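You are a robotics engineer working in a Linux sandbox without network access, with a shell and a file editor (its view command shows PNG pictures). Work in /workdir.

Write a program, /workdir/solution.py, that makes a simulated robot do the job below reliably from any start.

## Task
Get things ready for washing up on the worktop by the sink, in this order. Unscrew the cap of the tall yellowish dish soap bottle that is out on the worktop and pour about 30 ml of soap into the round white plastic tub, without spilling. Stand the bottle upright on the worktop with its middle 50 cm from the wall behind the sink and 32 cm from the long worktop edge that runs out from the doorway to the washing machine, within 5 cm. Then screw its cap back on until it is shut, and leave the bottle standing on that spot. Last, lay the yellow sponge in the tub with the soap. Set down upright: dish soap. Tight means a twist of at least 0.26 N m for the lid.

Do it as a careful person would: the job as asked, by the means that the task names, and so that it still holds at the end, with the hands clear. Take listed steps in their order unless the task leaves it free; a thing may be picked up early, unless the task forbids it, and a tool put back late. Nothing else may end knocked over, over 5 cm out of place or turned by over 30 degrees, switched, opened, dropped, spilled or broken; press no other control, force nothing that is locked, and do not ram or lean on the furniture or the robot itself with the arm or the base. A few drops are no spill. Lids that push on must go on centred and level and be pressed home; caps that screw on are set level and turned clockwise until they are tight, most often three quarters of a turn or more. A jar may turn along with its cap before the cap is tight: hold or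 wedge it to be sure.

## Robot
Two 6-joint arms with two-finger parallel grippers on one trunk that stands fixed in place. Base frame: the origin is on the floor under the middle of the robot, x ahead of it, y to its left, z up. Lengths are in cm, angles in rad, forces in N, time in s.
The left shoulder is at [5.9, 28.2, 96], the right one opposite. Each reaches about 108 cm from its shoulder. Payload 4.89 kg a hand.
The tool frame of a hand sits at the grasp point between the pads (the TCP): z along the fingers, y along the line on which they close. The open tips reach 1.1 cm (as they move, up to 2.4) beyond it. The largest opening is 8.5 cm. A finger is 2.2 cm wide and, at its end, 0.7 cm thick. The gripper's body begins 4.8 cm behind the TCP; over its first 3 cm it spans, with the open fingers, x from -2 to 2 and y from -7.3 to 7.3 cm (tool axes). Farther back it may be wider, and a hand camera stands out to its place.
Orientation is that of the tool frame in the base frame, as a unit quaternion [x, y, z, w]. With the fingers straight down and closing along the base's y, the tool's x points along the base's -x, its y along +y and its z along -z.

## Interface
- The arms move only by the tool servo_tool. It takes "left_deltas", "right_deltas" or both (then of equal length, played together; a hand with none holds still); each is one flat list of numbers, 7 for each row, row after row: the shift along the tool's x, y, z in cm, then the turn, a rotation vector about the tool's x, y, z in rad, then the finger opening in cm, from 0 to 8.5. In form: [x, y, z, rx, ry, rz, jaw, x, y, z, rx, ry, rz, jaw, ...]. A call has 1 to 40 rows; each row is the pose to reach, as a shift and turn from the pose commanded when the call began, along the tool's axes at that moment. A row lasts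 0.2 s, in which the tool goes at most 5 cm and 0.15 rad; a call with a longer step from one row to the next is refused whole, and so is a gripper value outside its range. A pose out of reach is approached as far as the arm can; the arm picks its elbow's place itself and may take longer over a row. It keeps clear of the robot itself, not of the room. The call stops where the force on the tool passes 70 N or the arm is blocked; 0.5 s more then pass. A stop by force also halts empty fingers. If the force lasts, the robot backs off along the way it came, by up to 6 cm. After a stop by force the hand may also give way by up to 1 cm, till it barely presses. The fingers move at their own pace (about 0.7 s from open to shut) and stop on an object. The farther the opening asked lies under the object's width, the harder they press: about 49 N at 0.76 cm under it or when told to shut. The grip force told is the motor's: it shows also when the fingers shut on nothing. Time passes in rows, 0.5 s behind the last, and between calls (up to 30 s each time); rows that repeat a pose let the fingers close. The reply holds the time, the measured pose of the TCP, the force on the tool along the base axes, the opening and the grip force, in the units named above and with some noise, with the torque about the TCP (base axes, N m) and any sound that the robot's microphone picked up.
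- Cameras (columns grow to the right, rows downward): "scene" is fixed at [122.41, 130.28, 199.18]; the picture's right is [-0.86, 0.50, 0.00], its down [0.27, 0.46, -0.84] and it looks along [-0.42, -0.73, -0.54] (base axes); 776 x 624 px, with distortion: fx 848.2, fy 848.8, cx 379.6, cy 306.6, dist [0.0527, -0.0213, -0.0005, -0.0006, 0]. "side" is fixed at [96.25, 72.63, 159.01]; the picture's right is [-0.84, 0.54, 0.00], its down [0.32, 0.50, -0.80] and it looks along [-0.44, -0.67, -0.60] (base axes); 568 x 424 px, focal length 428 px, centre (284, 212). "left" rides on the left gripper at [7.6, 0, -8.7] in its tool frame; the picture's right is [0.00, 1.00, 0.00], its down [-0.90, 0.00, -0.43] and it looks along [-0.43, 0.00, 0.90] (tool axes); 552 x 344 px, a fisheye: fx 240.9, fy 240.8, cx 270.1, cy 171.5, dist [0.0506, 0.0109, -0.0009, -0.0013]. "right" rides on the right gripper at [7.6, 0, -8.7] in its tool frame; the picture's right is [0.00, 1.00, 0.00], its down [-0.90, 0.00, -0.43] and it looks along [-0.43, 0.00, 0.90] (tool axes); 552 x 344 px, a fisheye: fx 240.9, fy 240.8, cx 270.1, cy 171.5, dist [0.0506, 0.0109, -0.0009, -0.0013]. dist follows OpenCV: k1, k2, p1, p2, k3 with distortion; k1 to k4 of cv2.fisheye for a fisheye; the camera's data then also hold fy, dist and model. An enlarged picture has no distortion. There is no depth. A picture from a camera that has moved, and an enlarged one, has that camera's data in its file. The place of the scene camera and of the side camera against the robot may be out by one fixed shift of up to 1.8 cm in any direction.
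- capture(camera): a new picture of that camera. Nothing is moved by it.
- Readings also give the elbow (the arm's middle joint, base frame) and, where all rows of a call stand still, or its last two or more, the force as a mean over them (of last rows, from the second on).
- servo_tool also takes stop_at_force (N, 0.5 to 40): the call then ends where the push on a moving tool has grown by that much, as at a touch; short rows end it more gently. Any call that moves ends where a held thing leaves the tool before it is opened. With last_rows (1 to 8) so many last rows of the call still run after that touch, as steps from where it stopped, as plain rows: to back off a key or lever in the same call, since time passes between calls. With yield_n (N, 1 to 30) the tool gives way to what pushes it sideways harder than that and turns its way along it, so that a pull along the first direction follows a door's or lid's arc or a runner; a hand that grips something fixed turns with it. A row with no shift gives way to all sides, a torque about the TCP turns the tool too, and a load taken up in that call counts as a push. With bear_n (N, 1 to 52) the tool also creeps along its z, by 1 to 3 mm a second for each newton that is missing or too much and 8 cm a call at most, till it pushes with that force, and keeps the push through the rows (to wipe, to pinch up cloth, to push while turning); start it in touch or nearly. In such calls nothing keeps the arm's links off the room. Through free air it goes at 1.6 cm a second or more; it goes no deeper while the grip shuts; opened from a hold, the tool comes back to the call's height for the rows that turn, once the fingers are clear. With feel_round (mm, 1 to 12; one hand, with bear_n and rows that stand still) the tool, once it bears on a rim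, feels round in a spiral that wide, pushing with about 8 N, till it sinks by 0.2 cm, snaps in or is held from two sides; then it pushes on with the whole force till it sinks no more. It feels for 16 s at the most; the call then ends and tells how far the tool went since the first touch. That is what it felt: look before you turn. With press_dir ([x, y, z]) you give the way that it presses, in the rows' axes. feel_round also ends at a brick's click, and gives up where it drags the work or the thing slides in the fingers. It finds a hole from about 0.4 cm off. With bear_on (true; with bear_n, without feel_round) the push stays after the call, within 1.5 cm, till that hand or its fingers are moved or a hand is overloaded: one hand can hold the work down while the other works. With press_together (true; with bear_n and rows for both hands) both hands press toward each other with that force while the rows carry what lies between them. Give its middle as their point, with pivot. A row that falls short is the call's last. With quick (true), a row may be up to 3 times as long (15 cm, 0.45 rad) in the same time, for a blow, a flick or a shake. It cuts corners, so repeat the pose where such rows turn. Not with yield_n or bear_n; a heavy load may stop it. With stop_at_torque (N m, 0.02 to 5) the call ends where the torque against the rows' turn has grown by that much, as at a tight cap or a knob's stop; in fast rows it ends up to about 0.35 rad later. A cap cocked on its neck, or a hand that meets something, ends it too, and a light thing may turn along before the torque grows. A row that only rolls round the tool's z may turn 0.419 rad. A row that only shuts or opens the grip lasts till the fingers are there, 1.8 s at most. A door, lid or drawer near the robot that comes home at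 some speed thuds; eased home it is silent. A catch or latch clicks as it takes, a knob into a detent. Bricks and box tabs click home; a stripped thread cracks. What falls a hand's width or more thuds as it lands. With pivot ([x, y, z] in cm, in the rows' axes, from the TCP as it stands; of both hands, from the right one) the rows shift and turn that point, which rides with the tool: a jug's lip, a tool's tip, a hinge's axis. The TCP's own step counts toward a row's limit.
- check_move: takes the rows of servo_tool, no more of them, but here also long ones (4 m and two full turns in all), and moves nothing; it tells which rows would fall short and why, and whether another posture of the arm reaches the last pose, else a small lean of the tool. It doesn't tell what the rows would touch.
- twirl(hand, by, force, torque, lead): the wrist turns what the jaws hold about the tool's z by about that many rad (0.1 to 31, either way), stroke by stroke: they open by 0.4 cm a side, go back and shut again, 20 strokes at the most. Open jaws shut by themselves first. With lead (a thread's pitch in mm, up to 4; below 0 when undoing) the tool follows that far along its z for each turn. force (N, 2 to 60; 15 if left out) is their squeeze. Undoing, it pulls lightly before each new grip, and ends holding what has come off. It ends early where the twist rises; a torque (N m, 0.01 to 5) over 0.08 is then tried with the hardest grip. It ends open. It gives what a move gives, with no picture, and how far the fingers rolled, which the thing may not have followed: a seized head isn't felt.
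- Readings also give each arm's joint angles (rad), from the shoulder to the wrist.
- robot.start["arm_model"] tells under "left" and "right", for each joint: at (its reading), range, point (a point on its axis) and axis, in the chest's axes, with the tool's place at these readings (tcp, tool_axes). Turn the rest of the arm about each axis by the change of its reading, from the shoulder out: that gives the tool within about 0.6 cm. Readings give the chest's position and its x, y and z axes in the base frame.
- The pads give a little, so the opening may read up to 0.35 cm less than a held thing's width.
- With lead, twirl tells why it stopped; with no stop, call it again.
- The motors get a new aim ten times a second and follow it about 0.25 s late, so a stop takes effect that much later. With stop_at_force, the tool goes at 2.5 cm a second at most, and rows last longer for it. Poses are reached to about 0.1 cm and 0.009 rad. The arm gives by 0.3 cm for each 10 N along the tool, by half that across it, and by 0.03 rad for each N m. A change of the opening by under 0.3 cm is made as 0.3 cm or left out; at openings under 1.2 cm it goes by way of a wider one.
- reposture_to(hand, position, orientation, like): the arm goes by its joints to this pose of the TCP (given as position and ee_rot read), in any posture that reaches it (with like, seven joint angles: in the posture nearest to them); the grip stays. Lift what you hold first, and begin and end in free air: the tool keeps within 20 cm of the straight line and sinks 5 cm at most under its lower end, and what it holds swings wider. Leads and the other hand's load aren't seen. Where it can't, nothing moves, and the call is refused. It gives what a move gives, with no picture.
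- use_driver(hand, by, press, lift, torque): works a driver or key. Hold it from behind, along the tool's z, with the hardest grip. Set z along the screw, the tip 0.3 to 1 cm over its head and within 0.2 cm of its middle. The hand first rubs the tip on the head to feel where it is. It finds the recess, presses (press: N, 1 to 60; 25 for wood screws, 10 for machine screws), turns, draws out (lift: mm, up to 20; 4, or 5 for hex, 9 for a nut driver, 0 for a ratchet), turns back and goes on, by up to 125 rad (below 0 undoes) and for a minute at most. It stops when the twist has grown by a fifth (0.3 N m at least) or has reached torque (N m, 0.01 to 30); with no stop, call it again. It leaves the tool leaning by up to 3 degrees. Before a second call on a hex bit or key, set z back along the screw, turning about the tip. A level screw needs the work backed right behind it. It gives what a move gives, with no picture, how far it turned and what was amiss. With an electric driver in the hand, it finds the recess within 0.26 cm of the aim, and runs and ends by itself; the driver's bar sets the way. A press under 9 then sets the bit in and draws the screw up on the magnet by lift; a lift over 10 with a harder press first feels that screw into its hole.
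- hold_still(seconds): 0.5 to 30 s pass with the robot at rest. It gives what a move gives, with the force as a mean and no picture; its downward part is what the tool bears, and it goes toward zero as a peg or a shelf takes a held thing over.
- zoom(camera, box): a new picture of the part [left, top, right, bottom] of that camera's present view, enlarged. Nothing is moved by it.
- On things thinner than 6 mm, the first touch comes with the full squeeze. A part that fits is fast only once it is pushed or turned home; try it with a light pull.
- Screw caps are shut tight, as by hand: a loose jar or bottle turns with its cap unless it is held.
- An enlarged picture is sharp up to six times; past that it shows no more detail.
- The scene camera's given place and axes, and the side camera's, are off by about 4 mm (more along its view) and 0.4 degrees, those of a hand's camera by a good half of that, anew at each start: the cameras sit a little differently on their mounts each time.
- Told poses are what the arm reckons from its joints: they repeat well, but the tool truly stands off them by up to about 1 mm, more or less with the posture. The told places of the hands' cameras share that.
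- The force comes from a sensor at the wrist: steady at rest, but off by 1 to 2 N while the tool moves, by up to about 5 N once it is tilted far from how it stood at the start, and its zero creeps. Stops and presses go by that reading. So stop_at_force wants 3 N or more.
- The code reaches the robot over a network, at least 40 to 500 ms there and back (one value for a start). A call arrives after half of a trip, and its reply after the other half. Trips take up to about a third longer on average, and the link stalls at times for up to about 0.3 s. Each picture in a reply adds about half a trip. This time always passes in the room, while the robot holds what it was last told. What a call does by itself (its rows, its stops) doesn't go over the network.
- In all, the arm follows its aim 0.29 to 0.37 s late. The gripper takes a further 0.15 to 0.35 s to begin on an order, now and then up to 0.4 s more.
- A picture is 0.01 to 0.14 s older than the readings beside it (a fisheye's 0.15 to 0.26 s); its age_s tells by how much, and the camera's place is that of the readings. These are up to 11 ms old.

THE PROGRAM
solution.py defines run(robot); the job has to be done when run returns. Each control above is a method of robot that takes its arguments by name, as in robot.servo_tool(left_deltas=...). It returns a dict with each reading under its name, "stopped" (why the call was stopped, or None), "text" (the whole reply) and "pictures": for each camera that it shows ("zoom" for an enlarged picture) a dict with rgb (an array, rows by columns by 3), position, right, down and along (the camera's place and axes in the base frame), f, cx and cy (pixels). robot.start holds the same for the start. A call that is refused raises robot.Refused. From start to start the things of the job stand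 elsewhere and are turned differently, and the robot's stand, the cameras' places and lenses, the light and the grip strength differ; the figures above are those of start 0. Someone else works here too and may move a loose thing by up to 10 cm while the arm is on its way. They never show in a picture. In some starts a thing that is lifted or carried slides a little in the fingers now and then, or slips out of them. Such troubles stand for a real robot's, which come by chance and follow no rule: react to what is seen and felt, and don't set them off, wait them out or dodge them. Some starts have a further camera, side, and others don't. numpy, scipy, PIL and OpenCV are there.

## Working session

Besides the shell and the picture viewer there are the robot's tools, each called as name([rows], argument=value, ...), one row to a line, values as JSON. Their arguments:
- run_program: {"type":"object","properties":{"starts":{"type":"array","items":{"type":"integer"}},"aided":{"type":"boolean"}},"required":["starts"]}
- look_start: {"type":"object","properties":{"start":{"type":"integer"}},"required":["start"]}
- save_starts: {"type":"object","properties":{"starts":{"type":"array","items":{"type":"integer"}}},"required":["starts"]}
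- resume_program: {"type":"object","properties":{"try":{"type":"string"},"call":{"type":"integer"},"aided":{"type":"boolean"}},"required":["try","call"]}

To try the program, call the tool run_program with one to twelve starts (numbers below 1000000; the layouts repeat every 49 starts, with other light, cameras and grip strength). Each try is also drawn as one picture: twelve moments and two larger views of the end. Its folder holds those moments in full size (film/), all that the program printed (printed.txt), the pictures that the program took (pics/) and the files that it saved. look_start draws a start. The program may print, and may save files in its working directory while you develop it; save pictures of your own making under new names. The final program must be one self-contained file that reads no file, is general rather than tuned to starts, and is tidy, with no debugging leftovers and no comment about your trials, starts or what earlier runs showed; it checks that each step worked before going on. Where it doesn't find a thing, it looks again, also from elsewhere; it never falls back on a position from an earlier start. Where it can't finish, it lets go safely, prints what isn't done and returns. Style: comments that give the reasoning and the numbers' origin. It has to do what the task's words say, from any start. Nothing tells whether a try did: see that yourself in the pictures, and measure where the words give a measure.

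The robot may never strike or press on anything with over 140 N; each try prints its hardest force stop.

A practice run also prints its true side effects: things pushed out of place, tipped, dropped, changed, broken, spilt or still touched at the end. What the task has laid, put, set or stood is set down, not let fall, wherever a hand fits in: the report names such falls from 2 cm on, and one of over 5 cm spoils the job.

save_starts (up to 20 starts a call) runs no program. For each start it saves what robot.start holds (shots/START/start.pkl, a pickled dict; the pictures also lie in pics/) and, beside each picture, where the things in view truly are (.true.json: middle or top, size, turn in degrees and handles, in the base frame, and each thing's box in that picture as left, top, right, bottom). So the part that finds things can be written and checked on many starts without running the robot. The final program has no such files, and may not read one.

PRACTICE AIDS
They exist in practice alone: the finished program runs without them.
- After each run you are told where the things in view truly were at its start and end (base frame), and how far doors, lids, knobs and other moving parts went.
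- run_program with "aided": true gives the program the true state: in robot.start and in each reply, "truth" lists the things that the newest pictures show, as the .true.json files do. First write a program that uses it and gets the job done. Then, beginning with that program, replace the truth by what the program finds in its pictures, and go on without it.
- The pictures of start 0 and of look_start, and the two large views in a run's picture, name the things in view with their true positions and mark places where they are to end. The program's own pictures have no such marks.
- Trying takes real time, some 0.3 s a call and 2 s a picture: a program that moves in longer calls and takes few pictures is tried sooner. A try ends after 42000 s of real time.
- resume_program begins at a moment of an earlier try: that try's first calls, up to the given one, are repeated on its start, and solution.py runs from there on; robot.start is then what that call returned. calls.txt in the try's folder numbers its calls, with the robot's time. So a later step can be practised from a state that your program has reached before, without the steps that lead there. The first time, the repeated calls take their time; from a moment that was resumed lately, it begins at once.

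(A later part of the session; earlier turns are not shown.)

```bash
cd /workdir; cat src/d_find.py src/e_hands.py
```

```text
def find_corner(view):
    """Where the long edge meets the wall, and the edge's turn; None if not seen.

    In a map from above, the wood is framed by two dark lines: the edge's strip, 0.8 cm wide
    and the longest such line, and the upstand on the wall, 1.9 cm thick.
    """
    cell = 0.25
    u, v = np.meshgrid(np.arange(20, 85, cell), np.arange(-85, 50, cell))

    def steps(angle):
        grid = np.stack([u, v, np.full_like(u, WORKTOP)], axis=-1) @ turn(UP, angle).T
        rgb = np.nan_to_num(view.sample(view.rgb, view.pixels(grid)), nan=1)
        light, wood = np.log(rgb[..., 0]), rgb[..., 0] > 1.15 * rgb[..., 2]
        return grid, *(np.tanh(np.roll(light, -2, axis) - np.roll(light, 2, axis))
                       * np.roll(wood, -2, axis) * (np.roll(light, 2, axis) > 2)
                       for axis in (1, 0))

    angle = max(rad(np.arange(-15, 15.1, 0.5)), key=lambda a: steps(a)[1].mean(axis=0).max())
    grid, along_edge, along_wall = steps(angle)
    column = along_edge.mean(axis=0).argmax()
    upstand = np.median(along_wall[:, column + 2:column + 22], axis=1)
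    row = upstand.argmax()
    if min(upstand[row], np.median(along_edge[row:row + 160, column])) < 0.25:
        return None
    return at(grid[row, column] - turn(UP, angle) @ [0.8, 1.9, 0], 0), angle


def rings(middle, levels, count=72):
    """Points on level circles, each (height over the middle, radius), round the middle."""
    around = np.linspace(0, 2 * np.pi, count, endpoint=False)
    circle = np.c_[np.cos(around), np.sin(around), 0 * around]
    return np.vstack([middle + height * UP + radius * circle for height, radius in levels])


def patches(mask, least=25, most=8):
    """The pixels of the mask's largest patches."""
    count, labels, stats, _ = cv2.connectedComponentsWithStats(mask.astype(np.uint8))
    areas = stats[:, cv2.CC_STAT_AREA]
    order = sorted(range(1, count), key=lambda k: -areas[k])[:most]
    return [np.argwhere(labels == k)[:, ::-1] for k in order if areas[k] >= least]


def red_patches(view):
    """Cap and ring, also under glare; oranges, pink cloth and wood differ in green and blue."""
    red, green, blue = np.moveaxis(view.rgb, -1, 0)
    return patches((red - green - 1.7 * np.abs(green - blue) > 0.28 * red) & (red > 40))


def yellow_patches(view):
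    """The sponge, which holds far less blue than wood or soap and more green than an orange."""
    red, green, blue = np.moveaxis(view.rgb, -1, 0)
    return patches((blue < 0.45 * green) & (green > 0.68 * red) & (red > 0.9 * green) & (red > 40))


def fit_outline(sights, shape, guess):
    """The numbers for which shape's points fill the patches seen, and the misfit in cm.

    Each sight is a view and a patch of it. Outlines are compared by how far they reach in 36
    directions; a few of them may be off where something stands in front.
    """
    ways = rings(np.zeros(3), [(0, 1)], 36)[:, :2].T
    reaches = [(patch @ ways).max(axis=0) for _, patch in sights]

    def misfit(numbers):
        points = shape(numbers)
        return np.concatenate([((view.pixels(points) @ ways).max(axis=0) - reach)
                               * np.linalg.norm(points.mean(axis=0) - view.eye) / view.focal[0]
                               for (view, _), reach in zip(sights, reaches)])

    rough = least_squares(misfit, guess, loss="soft_l1", f_scale=0.2)
    fine = least_squares(misfit, rough.x, loss="cauchy", f_scale=0.08)
    return fine.x, np.percentile(np.abs(fine.fun), 70)


def best_fit(view, room, candidates, z, shape, guesses):
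    """The numbers and the misfit of the best fit among the patches over the worktop."""
    fits = []
    for patch in candidates:
        middle = view.on_level(patch.mean(axis=0), z)
        if room.in_work_area(middle):
            fits += [fit_outline([(view, patch)], shape, [*middle[:2], *more]) for more in guesses]
    return min(fits, key=lambda fit: fit[1], default=(None, np.inf))


def shut_cap(place):
    half = CAP_HEIGHT / 2
    return rings(at(place, CAP_Z), [(half, CAP_RADIUS), (-half, CAP_RADIUS), (RING_Z - CAP_Z, 1.6)])


def find_bottle(view, room):
    """The middle of the cap on the standing bottle and the bottle's turn, or None."""
    place, misfit = best_fit(view, room, red_patches(view), CAP_Z, shut_cap, [()])
    return (at(place, CAP_Z), find_bottle_turn(view, place)) if misfit < 0.35 else None


def flat_cap(place):
    return rings(at(place, WORKTOP + CAP_HEIGHT / 2), CAP[0])


def rolling_cap(numbers):
    on_its_side = turn(UP, numbers[2]) @ turn([0, 1, 0], np.pi / 2)
    return at(numbers, WORKTOP + CAP_RADIUS) + rings(np.zeros(3), CAP[0]) @ on_its_side.T


def find_cap(view, room):
    """The middle of the cap on the worktop and the direction of its closed end, or None."""
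    found = red_patches(view)
    flat, flat_misfit = best_fit(view, room, found, WORKTOP + 1, flat_cap, [()])
    side, side_misfit = best_fit(view, room, found, WORKTOP + 1, rolling_cap, [(0,), (1,), (2,)])
    if min(flat_misfit, side_misfit) > 0.3:
        return None
    if flat_misfit < 1.3 * side_misfit:
        middle, axis = at(flat, WORKTOP + CAP_HEIGHT / 2), UP
    else:
        middle, axis = at(side, WORKTOP + CAP_RADIUS), heading(side[2])
    return middle, axis


def find_bottle_turn(view, place):
    """The azimuth of the bottle's long axis: that whose outline runs along changes of colour."""
    colour = np.log(view.rgb)
    colour = np.dstack([4 * (colour[..., 0] - colour[..., 1]), colour[..., 2]])
    oval = rings(np.zeros(3), [(0, 1)]) * [*BODY, 0]
    scale = view.focal[0] / np.linalg.norm(at(place, 97) - view.eye)
    nudges = rings(np.zeros(3), [(0, 0), (0, 0.08), (0, 0.16)], 8)[7:, None, :2] * scale

    def score(azimuth):
        ring = oval @ turn(UP, azimuth).T
        corners = view.pixels(np.vstack([ring + at(place, z) for z in (WORKTOP, SHOULDER_Z)]))
        hull = cv2.convexHull(corners.astype(np.float32))[:, 0]
        hull = np.vstack([hull, hull[0]])
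        run = np.r_[0, np.cumsum(np.linalg.norm(np.diff(hull, axis=0), axis=1))]
        edge = np.stack([np.interp(np.linspace(0, run[-1], 200), run, c) for c in hull.T], axis=1)
        normal = np.gradient(edge, axis=0)[:, ::-1] * [1, -1]
        normal *= 0.1 * scale / np.linalg.norm(normal, axis=1, keepdims=True)
        step = view.sample(colour, edge + normal + nudges) - view.sample(colour, edge - normal + nudges)
        return np.tanh(np.linalg.norm(np.nan_to_num(step), axis=-1) / 0.5).mean(axis=1).max()

    return max(rad(np.arange(0, 180, 2)), key=score)


def tub_scores(view, places, band):
    """How well a tub at each place is borne out: white just inside its outline, and bluer
    there than just outside. The grey of the grippers is too dark to pass for white."""
    out = rings(np.zeros(3), [(0, 1)], 48)
    rim = places[:, None] * [1, 1, 0] + TUB_RIM * out + TUB_RIM_Z * UP
    slope = (TUB_RIM - TUB_FOOT) / (TUB_RIM_Z - WORKTOP)
    facing = dot(out - slope * UP, view.eye - rim)[..., None] > 0
    edge = rim + facing * (slope * out + UP) * (WORKTOP - TUB_RIM_Z)
    inner, outer = (view.sample(view.rgb, view.pixels(edge + side * band * out)) for side in (-1, 1))
    red, green, blue = np.moveaxis(np.log(inner / outer), -1, 0)
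    white = (np.clip((inner.min(axis=-1) / inner.max(axis=-1) - 0.6) / 0.15, 0, 1)
             * np.clip((green + 0.6) / 0.3, 0, 1))
    step = np.tanh(4 * np.maximum(blue - red, blue * (inner[..., 2] > 60)))
    seen = np.isfinite(step) & (outer.max(axis=-1) > 12)
    return np.where(seen, white * step, 0).sum(axis=1) / np.maximum(seen.sum(axis=1), 30)


def find_tub(view, room):
    """The middle of the tub's rim and its axis, or None. Other things match half its outline at most."""
    places = np.array([room.place(u, v, TUB_RIM_Z) for u in range(0, 56) for v in range(8, 100)])
    places = places[room.fixture_gaps(places) > 3]
    rough = tub_scores(view, places, 0.9)
    grid = np.array([[x, y, 0] for x in range(-4, 5) for y in range(-4, 5)])
    fits = []
    for _ in range(3):
        best = places[rough.argmax()]
        rough[np.linalg.norm(places - best, axis=1) < 4] = -1
        for band, cell in ((0.5, 0.3), (0.3, 0.1)):
            scores = tub_scores(view, best + cell * grid, band)
            best = best + cell * grid[scores.argmax()]
        fits.append((scores.max(), best))
    score, best = max(fits, key=lambda fit: fit[0])
    return (best, UP) if score > 0.58 else None


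def sponge_points(middle, axes):
    """The sponge as a block whose upright edges are rounded by 0.7 cm."""
    corners = np.array([[x, y, z] for x in (-1, 1) for y in (-1, 1) for z in (-1, 1)])
    points = [rings(corner * (SPONGE / 2 - [0.7, 0.7, 0]), [(0, 0.7)], 12) for corner in corners]
    return middle + np.vstack(points) @ axes.T


def lying_sponge(numbers):
    return sponge_points(numbers[:3], turn(UP, numbers[3]))


def find_sponge(view, room):
    """The sponge's middle and the azimuth of its length, or None."""
    guesses = [(93.0, rad(azimuth)) for azimuth in (0, 60, 120)]
    found, misfit = best_fit(view, room, yellow_patches(view), 93.0, lying_sponge, guesses)
    return (found[:3], found[3]) if misfit < 0.45 and 89 < found[2] < 99 else None


def leaning(numbers):
    """The axes of a round part; its five numbers are its middle and its lean."""
    return Rotation.from_rotvec([*numbers[3:], 0]).as_matrix()


def round_part(numbers, profile):
    return numbers[:3] + rings(np.zeros(3), profile, 120) @ leaning(numbers).T


def fit_edges(view, profiles, numbers):
    """Draws the outlines of a round part onto the nearest edges, in ever smaller steps.

    Returns how strong the edges under them are, from 0 to 1, and the part's numbers.
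    """
    red, green, blue = np.moveaxis(view.rgb, -1, 0)
    redness = (red - green - np.maximum(green - blue, 0)) / (red + 15)
    colour = np.dstack([view.rgb / 50, 5 * redness])
    circle = rings(np.zeros(3), [(0, 1)], 48)[:, :2]
    for reach in (16, 8, 5, 3, 2):
        offsets, edges = np.linspace(-reach, reach, 41), []
        for profile in profiles:
            pixels = view.pixels(round_part(numbers, profile))
            # Stretched so that the outline's flat stretches get their share of directions.
            ways = circle @ np.linalg.inv(np.linalg.cholesky(np.cov(pixels.T)))
            ways /= np.linalg.norm(ways, axis=1, keepdims=True)
            ends = pixels[(pixels @ ways.T).argmax(axis=0)]
            inner, outer = (view.sample(colour, ends[:, None] + (offsets + side)[:, None] * ways[:, None])
                            for side in (-1.5, 1.5))
            step = np.nan_to_num(np.linalg.norm(inner - outer, axis=-1)) * np.exp(-(offsets / reach)**2 / 2)
            edges.append((ways, dot(ends, ways) + offsets[step.argmax(axis=1)], np.tanh(step.max(axis=1))))

        def misfit(numbers):
            return np.concatenate([((view.pixels(round_part(numbers, profile)) @ ways.T).max(axis=0) - far)
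                                   * weight for profile, (ways, far, weight) in zip(profiles, edges)])

        numbers = least_squares(misfit, numbers, loss="cauchy").x
    return np.mean([weight for *_, weight in edges]), numbers


def find_round(view, profiles, expected):
    """The middle and the axes of the ring or the cap, nearly upright near this place; or None."""
    def box(pixels):
        return np.r_[pixels.min(axis=0), pixels.max(axis=0)]

    guesses = [np.r_[expected, 0, 0]]
    wanted = box(view.pixels(round_part(guesses[0], profiles[0])))
    for patch in sorted(red_patches(view), key=lambda patch: np.abs(box(patch) - wanted).sum())[:1]:
        middle = fit_outline([(view, patch)], lambda place: rings(place, profiles[0]), expected)[0]
        across = view.axes[0, :2]
        guesses += [np.r_[middle, lean * across] for lean in rad([-4, 0, 4])]
    strength, numbers = max((fit_edges(view, profiles, guess) for guess in guesses),
                            key=lambda fit: fit[0] - 0.3 * np.linalg.norm(fit[1][3:]))
    return (numbers[:3], leaning(numbers)) if strength > 0.75 else None


def find_soap(view, ring, axis):
    """How far under the ring the soap stands in the bottle, or None.

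    From above, its surface is a dark oval; the oval's far half is sought. The dark band of
    the label looks much the same, but only to one side of the middle.
    """
    light = cv2.GaussianBlur(np.log(view.rgb).mean(axis=-1), (0, 0), 1.5)
    depths, around = np.arange(6.5, 17, 0.02), rad(np.linspace(-70, 70, 80))
    arc = np.c_[np.cos(around), np.sin(around), 0 * around] * [*(BODY - 0.1), 0]
    scores = []
    for yaw in rad(np.arange(-20, 21)) + bearing([0, 0], view.axes[2]):
        pixels = view.pixels(ring - depths[:, None, None] * axis + arc @ turn(UP, yaw).T)
        out = np.gradient(pixels, axis=1)[..., ::-1] * [-1, 1]
        out *= 3 / np.linalg.norm(out, axis=-1, keepdims=True)
        step = np.nan_to_num(view.sample(light, pixels + out) - view.sample(light, pixels - out))
        halves = np.tanh(step / 0.08).reshape(len(depths), 2, -1).mean(axis=2)
        scores.append((halves.min(axis=1) + halves.mean(axis=1)) / 2)
    scores = np.max(scores, axis=0)
    return depths[scores.argmax()] if scores.max() > 0.5 else None


FINDERS = {"bottle": find_bottle, "cap": find_cap, "tub": find_tub, "sponge": find_sponge}
# ---------------------------------------------------------------- moving the hands

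OPEN = 8.5
ROOMY = 4.0     # cm of clearance beyond which more is no better
# Places to wait at, by hand and by whether its wrist is flipped: drawn back from the
# worktop, the door frame and each other.
REST = {("left", False): (np.array([30.0, 38.0, 128.0]), from_above(0, 0)),
        ("right", False): (np.array([30.0, -12.0, 125.0]), from_above(0, 0)),
        ("right", True): (np.array([38.0, -12.0, 112.0]), from_side(rad(35), rad(10)))}
# The right wrist is flipped where it is nearly straight, so that the hand sweeps little.
BEFORE_FLIP = (np.array([24.0, 9.0, 126.0]), turn(heading(0.5), rad(55)) @ from_above(0.5, 0))
AFTER_FLIP = (np.array([28.0, 12.0, 126.0]), from_side(rad(92), 0))


class Hand:
    """One arm: its readings, its moves and what it would pass on its way."""

    def __init__(self, job, name):
        self.job, self.name = job, name
        self.aim, self.jaw = self.pose, OPEN
        self.holds, self.load = None, ()        # the name of what it carries, and that as balls

    def reading(self, what):
        return np.array(self.job.now[f"{self.name}_{what}"])

    @property
    def pose(self):
        return self.reading("position"), Rotation.from_quat(self.reading("ee_rot")).as_matrix()

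    @property
    def flipped(self):
        return bool(self.reading("joint angles")[5] < 0)

    def play(self, poses, **limits):
        """Goes through the poses; returns why it was stopped, or None.

        Rows count from the commanded pose, which under load is not the measured one, so
        that is kept as self.aim.
        """
        for first in range(0, len(poses), 40):
            (place, axes), part = self.aim, poses[first:first + 40]
            rows = [[*(p - place) @ axes, *Rotation.from_matrix(axes.T @ a).as_rotvec(), self.jaw]
                    for p, a in part]
            stopped = self.job.call("servo_tool", **limits,
                                    **{f"{self.name}_deltas": np.ravel(rows).tolist()})
            self.aim = self.pose if stopped else part[-1]
            if self.holds and self.reading("grip_force") < 1:
                name, self.holds, self.load, self.aim = self.holds, None, (), self.pose
                raise (Trouble if name == "bottle" else Slipped)(f"the {name} slipped out")
            if stopped:
                return stopped
        return None

    def move(self, pose, step=2.5, swing=0.1, **limits):
        return self.play(line(self.aim, pose, step, swing), **limits)

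    def shift(self, by, step=2.5, **limits):
        return self.move(shifted(self.aim, by), step, **limits)

    def grip(self, jaw):
        """Sets the opening; returns the one reached."""
        self.jaw = jaw
        self.play([self.aim] * 2)
        return float(self.reading("gripper_width"))

    def release(self, jaw):
        self.holds, self.load = None, ()
        self.grip(jaw)

    def lower(self, by, force=3):
        """Goes down slowly until it meets something; tells whether it did."""
        return bool(self.shift(-by * UP, step=0.3, stop_at_force=force))

    def balls(self, poses, jaw=None, load=None, flipped=None):
        return arm_balls(self.name, poses, self.flipped if flipped is None else flipped,
                         self.jaw if jaw is None else jaw, self.load if load is None else load)

    def clearance(self, poses, skip=(), other=None, **state):
        """Least gap to the room and the other arm, up to ROOMY; far below 0 out of reach.

        The other arm is taken as it stands, unless its balls are given.
        """
        balls, reached = self.balls(poses, **state)
        if not reached.all():
            return -100.0
        if other is None:
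            partner = self.job.right if self is self.job.left else self.job.left
            other = partner.balls([partner.pose])[0]
        balls, other = balls.reshape(-1, 4), np.reshape(other, (-1, 4))
        between = cdist(balls[:, :3], other[:, :3]) - balls[:, 3:] - other[:, 3]
        return min(self.job.room.clearance(balls, skip), between.min(initial=ROOMY))

    def travel(self, goal, skip=(), step=3.0):
        """Goes through free air: straight, else over or round what is in the way."""
        start = self.aim = self.pose
        rest = REST[self.name, self.flipped]

        def raised(pose, z):
            return at(pose[0], max(z, pose[0][2])), pose[1]

        routes = [[start, goal]]
        for z in (104, 112, 118, 126, 134):
            routes += [[start, raised(start, z), raised(goal, z), goal],
                       [start, raised(start, z), (raised(goal, z)[0], start[1]), goal],
                       [start, (raised(start, z)[0], goal[1]), raised(goal, z), goal]]
        if not self.load:
            routes += [[start, raised(start, z), rest, raised(goal, z), goal] for z in (0, 120)]
        gaps = np.array([self.clearance(through(route), skip) for route in routes])
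        if gaps.max() < min(0.0, self.clearance([start], skip) - 0.1):
            raise Trouble(f"the {self.name} hand has no clear way")
        route = routes[np.argmax(gaps > min(gaps.max(), 3.0) - 0.2)]
        stopped = self.play(through(route, step=step))
        if stopped or np.linalg.norm(self.pose[0] - goal[0]) > 1.0:
            raise Trouble(f"the {self.name} hand did not get there: {stopped}")
        self.aim = self.pose

    def rest(self):
        self.travel(REST[self.name, self.flipped])

    def change_wrist(self, flipped):
        """Flips the right wrist or turns it back."""
        start, goal = (BEFORE_FLIP, AFTER_FLIP) if flipped else (AFTER_FLIP, BEFORE_FLIP)
        self.travel(start)
        joints = posture(self.name, [goal], flipped)[0][0]
        self.job.call("reposture_to", hand=self.name, position=goal[0].tolist(),
                      orientation=Rotation.from_matrix(goal[1]).as_quat().tolist(),
                      like=np.insert(joints, 2, 0).tolist())
        self.aim = self.pose
        if self.flipped != flipped:
            raise Trouble("the wrist did not change its posture")

    def look(self, points=None):
        """The hand camera's picture, or an enlargement that holds these points."""
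        if points is None:
            return View(self.job.robot.capture(camera=self.name)["pictures"][self.name])
        place, axes = self.pose
        wide = View({**self.job.lenses[self.name], "position": place + axes @ CAMERA,
                     **dict(zip(("right", "down", "along"), CAMERA_AXES @ axes.T))})
        pixels = wide.pixels(points)
        low, high = pixels.min(axis=0), pixels.max(axis=0)
        half = np.clip((high - low).max() / 2 + 10, 25, wide.size[1] / 2)
        middle = np.clip((low + high) / 2, half, wide.size - half)
        box = np.r_[middle - half, middle + half].astype(int).tolist()
        return View(self.job.robot.zoom(camera=self.name, box=box)["pictures"]["zoom"])


def watching(point, azimuth, lean, distance):
    """The pose from which a hand's camera sees the point well clear of the fingers."""
    axes = from_above(azimuth, lean)
    return point - axes @ (CAMERA + distance * np.array([-0.17, 0.0, 0.985])), axes
```

```bash
cd /workdir; cat src/f_job.py src/g_cap.py
```

```text
# ---------------------------------------------------------------- the job

TRIES = 6
CAP_LEAN = rad(20)      # leaning, the hand reaches far enough to turn the cap at the goal
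STROKE = rad(35)        # the cap is turned from this far on one side to as far on the other
RISE = 0.06             # cm that the thread of 3 mm pitch lifts the cap in such a stroke
CAP_OPEN, CAP_JAW = 6.5, 2.0    # over 0.76 cm under the width gives the full squeeze
BODY_JAW = 3.3
GRIP_Z = 102.3          # under the shoulder, where the hand's camera sees ring and soap
DIP = rad(8)            # lifts the wrist of the hand on the bottle over the tub's rim
DOSE = 30.0             # ml, from the task
ML_PER_CM = 20.7        # the bottle's inner section
POUR_TILT = 104         # degrees; the bottle's cone then slopes a little toward the mouth
TIGHT = 0.35            # N m: the task's 0.26 and a margin for the sensor's error
SPONGE_JAW = 4.2        # squeezes the sponge with about 7 N


def cap_grip(cap, azimuth, lean=CAP_LEAN):
    """The ends of the pads, 1.65 cm beyond the TCP, lie on the cap. Their lowest corner,
    2.25 cm beyond it and 1.1 aside, stays off the ring and off the worktop."""
    pose = backed((cap, from_above(azimuth, lean)), 1.65)
    lowest = pose[0][2] - 2.25 * np.cos(lean) - 1.1 * abs(np.sin(lean))
    return shifted(pose, max(0, WORKTOP + 0.15 - lowest) * UP)


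def body_grip(place, azimuth):
    return at(place, GRIP_Z), from_side(azimuth, DIP)


def sponge_grip(middle, azimuth, lean):
    """Only the finger tips pinch the sponge's top, since they could not open deep in the tub."""
    return backed((middle + (SPONGE[2] / 2 - 0.8) * UP, from_above(azimuth, lean)), 1.3)


def as_load(pose, balls):
    """Balls (middle, radius) in the room as a load of the hand at this pose."""
    return [(*(middle - pose[0]) @ pose[1], radius) for middle, radius in balls]


def best_of(options, what):
    """The choice in the best of the (clearance, cost, choice) options."""
    options = [option for option in options if option[0] > 0]
    if not options:
        raise Trouble(f"there is no room to {what}")
    return max(options, key=lambda option: option[0] - option[1])[2]


class Job:
    """The steps of the job, and what is known of the things."""

    def __init__(self, robot):
        self.robot, self.now, self.room = robot, robot.start, None
        self.lenses = robot.start["pictures"]
        self.left, self.right = Hand(self, "left"), Hand(self, "right")
        self.held = None        # the ring's middle and the bottle's axes, in the right tool's frame

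    def call(self, control, **arguments):
        self.now = getattr(self.robot, control)(**arguments)
        return self.now["stopped"]

    # ------------------------------------------------------------ looking

    def survey(self):
        """Finds the worktop, readies the arms and finds the things."""
        def views():
            for camera in ("right", "left", "side", "scene"):
                if camera in self.lenses:
                    yield View(self.lenses[camera])
            for by in ([-5, 0, 0], [0, 8, 0]):
                self.right.shift(np.array(by))
                yield self.right.look()

        corner = next(filter(None, map(find_corner, views())), None)
        if corner is None:
            raise Trouble("the worktop's corner is not in sight")
        self.room = Room(*corner)
        self.left.rest()
        self.right.change_wrist(flipped=True)
        self.right.rest()
        self.search("bottle", "tub", "sponge")

    def note(self, name, view):
        """Looks for the thing in this view and keeps its place; tells whether it was there."""
        found = FINDERS[name](view, self.room)
        if found:
            self.room.things[name], self.room.turns[name] = found
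        return bool(found)

    def confirm(self, name, hand):
        """Takes a close look where the thing was last seen; tells whether it is about there."""
        (foot, _), (head, top) = HULLS[name][0], HULLS[name][-1]
        place = at(self.room.things[name], 0)
        return self.note(name, hand.look(rings(place, [(WORKTOP, foot + 1), (top, head + 0.5)])))

    def spot(self, name, hand):
        """Finds the thing from where the hand is, in the whole picture if it was moved."""
        if name in self.room.things and self.confirm(name, hand):
            return True
        return self.note(name, hand.look()) and self.confirm(name, hand)

    def search(self, *names):
        """Looks for the things from one place after another with the left hand's camera."""
        room = self.room
        for u, v, azimuth, lean, distance in ((22, 58, 0, 22, 56), (24, 35, -45, 30, 45),
                                              (18, 82, 0, 25, 50), (30, 48, -20, 25, 45),
                                              (28, 66, -60, 25, 45), (14, 18, -85, 35, 40)):
            pose = watching(room.place(u, v), room.angle + rad(azimuth), rad(lean), distance)
            if self.left.clearance([pose]) > 1:
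                self.left.travel(pose)
                view = self.left.look()
                names = [name for name in names
                         if not (self.note(name, view) and self.confirm(name, self.left))]
                if not names:
                    return
        raise Trouble(f"the {names[0]} is not in sight")

    def hover(self, name, hand, grip):
        """Brings the hand 6 cm before its grip on the thing, and follows if that is moved.

        grip gives the hand's pose for the thing's place.
        """
        things = self.room.things
        for _ in range(TRIES):
            place = things[name]
            hand.travel(backed(grip(place), 6))
            if not self.spot(name, hand):
                self.search(name)
            elif apart(things[name], place) < 1.5:
                return
        raise Trouble(f"the {name} does not stay in its place")

    def take_cap(self, name, grip):
        """From hovering, grips the cap, alone or on the bottle; tells whether that worked."""
        left, things = self.left, self.room.things
        place = things[name]
        met = left.move(grip(place), step=1.0, stop_at_force=10)
        if not met and self.confirm(name, left) and apart(things[name], place) < 0.8:
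            left.move(grip(things[name]))
            if 2.8 < left.grip(CAP_JAW) < 3.5:
                return True
            left.grip(CAP_OPEN)
        left.move(backed(left.aim, 6))
        return False

    # ------------------------------------------------------------ opening the bottle

    def station_clearance(self, place, azimuth):
        """The least gap while the right hand holds the bottle there and the left turns the cap."""
        hold, middle = body_grip(place, azimuth), bearing(BASE["left"], place)
        ways = [backed(hold, by) for by in (0, 6, 12)] + [shifted(hold, 3 * UP)]
        strokes = [backed(cap_grip(at(place, CAP_Z), middle + off), by)
                   for off, by in ((-STROKE, 0), (0, 0), (STROKE, 0), (0, 6))]
        holder = self.right.balls([hold], BODY_JAW, ())[0]
        return min(self.right.clearance(ways, ["bottle"], other=[], jaw=OPEN, load=()),
                   self.left.clearance(strokes, ["bottle"], other=holder, jaw=5, load=()))

    def plan_carry(self):
        """Where the left hand should take the bottle, and by how much it should turn it, so
        that the right can hold it by its narrow sides."""
        room, cap = self.room, self.room.things["bottle"]
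        places = [cap] + [room.place(u, v, CAP_Z) for u in (9, 15, 21) for v in range(62, 84, 5)]
        options = []
        for place in places:
            if apart(place, room.goal) < 10:     # the goal is for after the pouring
                continue
            way = np.linspace(at(cap, 96), at(place, 96), 12)[3:]
            passing = room.clearance(np.c_[way, np.full(len(way), BODY[0])], ["bottle"]) + 1
            for off in rad(np.arange(-40, 21, 10)):
                azimuth = bearing(BASE["right"], place) + off
                by = wrap(azimuth - room.turns["bottle"], np.pi)
                before = (bearing(BASE["left"], cap) + bearing(BASE["left"], place) - by) / 2
                grips = [cap_grip(cap, before), cap_grip(place, before + by)]
                gap = min(passing, self.station_clearance(place, azimuth),
                          self.left.clearance(line(*grips, 6, 0.4) + grips, ["bottle"]))
                cost = 0.02 * apart(place, cap) + 0.2 * abs(by) + 0.5 * abs(off + rad(10))
                options.append((gap, cost, (before, before + by, place)))
        return best_of(options, "open the bottle")

    def carry_by_cap(self, before, after, place):
        """Takes the shut bottle to the place, just clear of the worktop, and lets go of it.
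        Meanwhile the hand turns from one azimuth to the other."""
        left, things, lift = self.left, self.room.things, 1.5 * UP
        seen = things["bottle"]
        self.hover("bottle", left, lambda cap: cap_grip(cap, before))
        if apart(things["bottle"], seen) < 1.5 and self.take_cap("bottle", lambda cap: cap_grip(cap, before)):
            if not (left.shift(lift, step=0.8) or left.move(cap_grip(place + lift, after), 1.6, 0.08)):
                left.lower(2.1)
            things["bottle"] = at(backed(left.pose, -1.65)[0], CAP_Z)
            left.grip(CAP_OPEN)
            left.move(backed(left.aim, 6))

    def hold_bottle(self):
        """Has the right hand hold the standing bottle, which the left first puts right for it."""
        left, right, room = self.left, self.right, self.room
        left.jaw = CAP_OPEN
        for _ in range(TRIES):
            self.hover("bottle", left, lambda cap: cap_grip(cap, bearing(BASE["left"], cap)))
            self.spot("tub", left)
            cap, toward = room.things["bottle"], bearing(BASE["right"], room.things["bottle"])
            azimuth = toward + wrap(room.turns["bottle"] - toward, np.pi)
            if (self.station_clearance(cap, azimuth) < 2 or abs(azimuth - toward) > rad(50)
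                    or apart(cap, room.goal) < 9):
                self.carry_by_cap(*self.plan_carry())
                continue
            hold = body_grip(cap, azimuth)
            right.travel(backed(hold, 12))
            for pose in (backed(hold, 12), hold):
                right.move(pose, step=2)
                if not self.confirm("bottle", left) or apart(room.things["bottle"], cap) > 1:
                    break
            else:
                if self.grip_bottle(cap, azimuth):
                    return
            right.move(backed(hold, 12))
            right.rest()
        raise Trouble("the bottle could not be gripped")

    def grip_bottle(self, place, azimuth):
        """Shuts the right hand on the bottle that stands there; tells whether that worked."""
        right = self.right
        if not 4.0 < right.grip(BODY_JAW) < 4.6:
            right.grip(OPEN)
            return False
        tcp, tool = right.pose
        self.held = (at(place, RING_Z) - tcp) @ tool, tool.T @ turn(UP, azimuth)
        right.holds = "bottle"
        right.load = as_load(right.pose, [(at(place, WORKTOP + height), radius) for height, radius
                                          in ((4.5, 3.6), (9, 3.6), (13, 3.6), (17, 2.6), (20.5, 1.8))])
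        return True

    def regrip_cap(self, cap, azimuth):
        """Lets go of the cap and takes it anew; returns its middle, corrected by feel.

        Fingers that close off the cap's middle are pushed toward it: the two arms give by
        0.03 cm a newton together.
        """
        left = self.left
        left.release(4.6)
        left.move(cap_grip(cap, azimuth), swing=0.14)
        free = left.reading("force")
        if not 2.8 < left.grip(CAP_JAW) < 3.5:
            raise Trouble("the cap is not between the fingers")
        across = left.aim[1][:, 1]
        return cap + np.clip(0.03 * (left.reading("force") - free) @ across, -0.2, 0.2) * across

    def unscrew(self):
        """Turns the cap back, stroke by stroke, until it can be lifted; then lays it aside."""
        left = self.left
        middle = bearing(BASE["left"], self.room.things["bottle"])

        def grip(cap):
            return cap_grip(cap, middle - STROKE)

        for _ in range(TRIES):
            self.hover("bottle", left, grip)
            if self.take_cap("bottle", grip):
                break
        else:
            raise Trouble("the cap could not be gripped")
        cap = self.room.things["bottle"]
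        for stroke in range(14):
            if stroke:
                cap = self.regrip_cap(cap, middle - STROKE)
            cap = cap + RISE * UP
            left.move(cap_grip(cap, middle + STROKE), swing=0.1)
            # A cap that is off rises freely; 5 N is twice the bottle's weight.
            if stroke >= 2 and not left.shift(0.8 * UP, step=0.25, stop_at_force=5):
                break
            left.move(cap_grip(cap, middle + STROKE))
        else:
            raise Trouble("the cap does not come off")
        try:
            self.lift_cap(3)
            self.put_cap_down(CAP_LEAN)
        except Slipped:
            self.recover_cap()
    # ------------------------------------------------------------ the loose cap

    def lift_cap(self, by):
        self.room.things.pop("cap", None)
        self.left.holds, self.left.load = "cap", [(0, 0, 1.65, 1.8)]
        self.left.shift(by * UP, step=1.0)

    def cap_room(self, place, azimuth, lean):
        """The least gap for the open left hand at a cap on the worktop."""
        grip = cap_grip(place, azimuth, lean)
        return self.left.clearance([grip, backed(grip, 6)], ["cap"], jaw=CAP_OPEN, load=())

    def suits_cap(self, place):
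        """Whether the cap may wait there: well in from the edge, and out of the way of the
        arm that is to hold the bottle at the goal."""
        u, v, _ = self.room.local(place)
        return u > 7 and v > GOAL[1] + 14

    def put_cap_down(self, lean):
        """Lays the cap on the nearest free place, with the hand leaning so, and looks at it."""
        left, room = self.left, self.room
        options = []
        for place in (room.place(u, v, WORKTOP + 1) for u in range(10, 33, 4) for v in range(67, 100, 4)):
            for off in rad([0] if lean == CAP_LEAN else np.arange(-180, 180, 30)):
                azimuth = bearing(BASE["left"], place) + off
                cost = 0.1 * apart(place, left.pose[0]) + 0.05 * apart(place, room.goal)
                options.append((self.cap_room(place, azimuth, lean), cost, (place, azimuth)))
        place, azimuth = best_of(options, "lay the cap down")
        left.travel(cap_grip(place + 2 * UP, azimuth, lean), step=2)
        left.lower(2.8)
        left.release(CAP_OPEN)
        room.things["cap"] = place
        left.move(backed(left.aim, 6))
        if not self.spot("cap", left):
            self.search("cap")

    def plan_cap_grip(self):
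        """The azimuth and the lean for taking the cap as it lies, and the lean for laying it
        down so that it comes nearer to lying with its closed end up.

        A cap on its back is turned onto its side. From there, it tips over by itself once it
        is turned by more than 27 degrees.
        """
        place, closed = self.room.things["cap"], self.room.turns["cap"]
        toward = bearing(BASE["left"], place)
        around = toward + rad(np.arange(-180, 180, 15))
        if closed[2] > 0.5:
            grips = [(azimuth, 20, 20) for azimuth in around]
        elif closed[2] < -0.5:
            grips = [(azimuth, *leans) for azimuth in around for leans in ((35, -50), (-45, 40))]
        else:
            azimuth = bearing([0, 0], closed)
            grips = [(azimuth + side, lean, lean + by) for side, by in ((0, 50), (np.pi, -50))
                     for lean in range(-40, 41, 10) if -50 <= lean + by <= 40]
        return best_of([(self.cap_room(place, azimuth, rad(lean)),
                         0.3 * abs(wrap(azimuth - toward)) + 0.01 * abs(then),
                         (azimuth, rad(lean), rad(then))) for azimuth, lean, then in grips],
                       "take the cap")

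    def pick_cap(self):
        """Takes the cap from the worktop; returns the lean for laying it down again."""
        def grip(place):
            return cap_grip(place, *self.plan_cap_grip()[:2])

        self.left.jaw = CAP_OPEN
        for _ in range(TRIES):
            self.hover("cap", self.left, grip)
            azimuth, lean, then = self.plan_cap_grip()
            self.left.travel(backed(cap_grip(self.room.things["cap"], azimuth, lean), 6))
            if self.take_cap("cap", lambda place: cap_grip(place, azimuth, lean)):
                self.lift_cap(3)
                return then
        raise Trouble("the cap could not be picked up")

    def recover_cap(self):
        """Finds the fallen cap and has it lie upright on a free place."""
        room = self.room
        for _ in range(TRIES):
            try:
                self.left.grip(CAP_OPEN)
                try:
                    if not self.spot("cap", self.left):
                        self.search("cap")
                    self.plan_cap_grip()
                except Trouble:     # the bottle, or the arm that holds it, is in the way
                    away = room.things.get("cap", room.things["bottle"])
                    self.stand_bottle([(room.place(u, v), 10 / (apart(room.place(u, v), away) + 1))
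                                       for u in (10, 18, 26) for v in range(36, 86, 8)])
                    continue
                if room.turns["cap"][2] > 0.5 and self.suits_cap(room.things["cap"]):
                    return
                self.put_cap_down(self.pick_cap())
            except Slipped:
                pass
        raise Trouble("the cap could not be laid upright")
```

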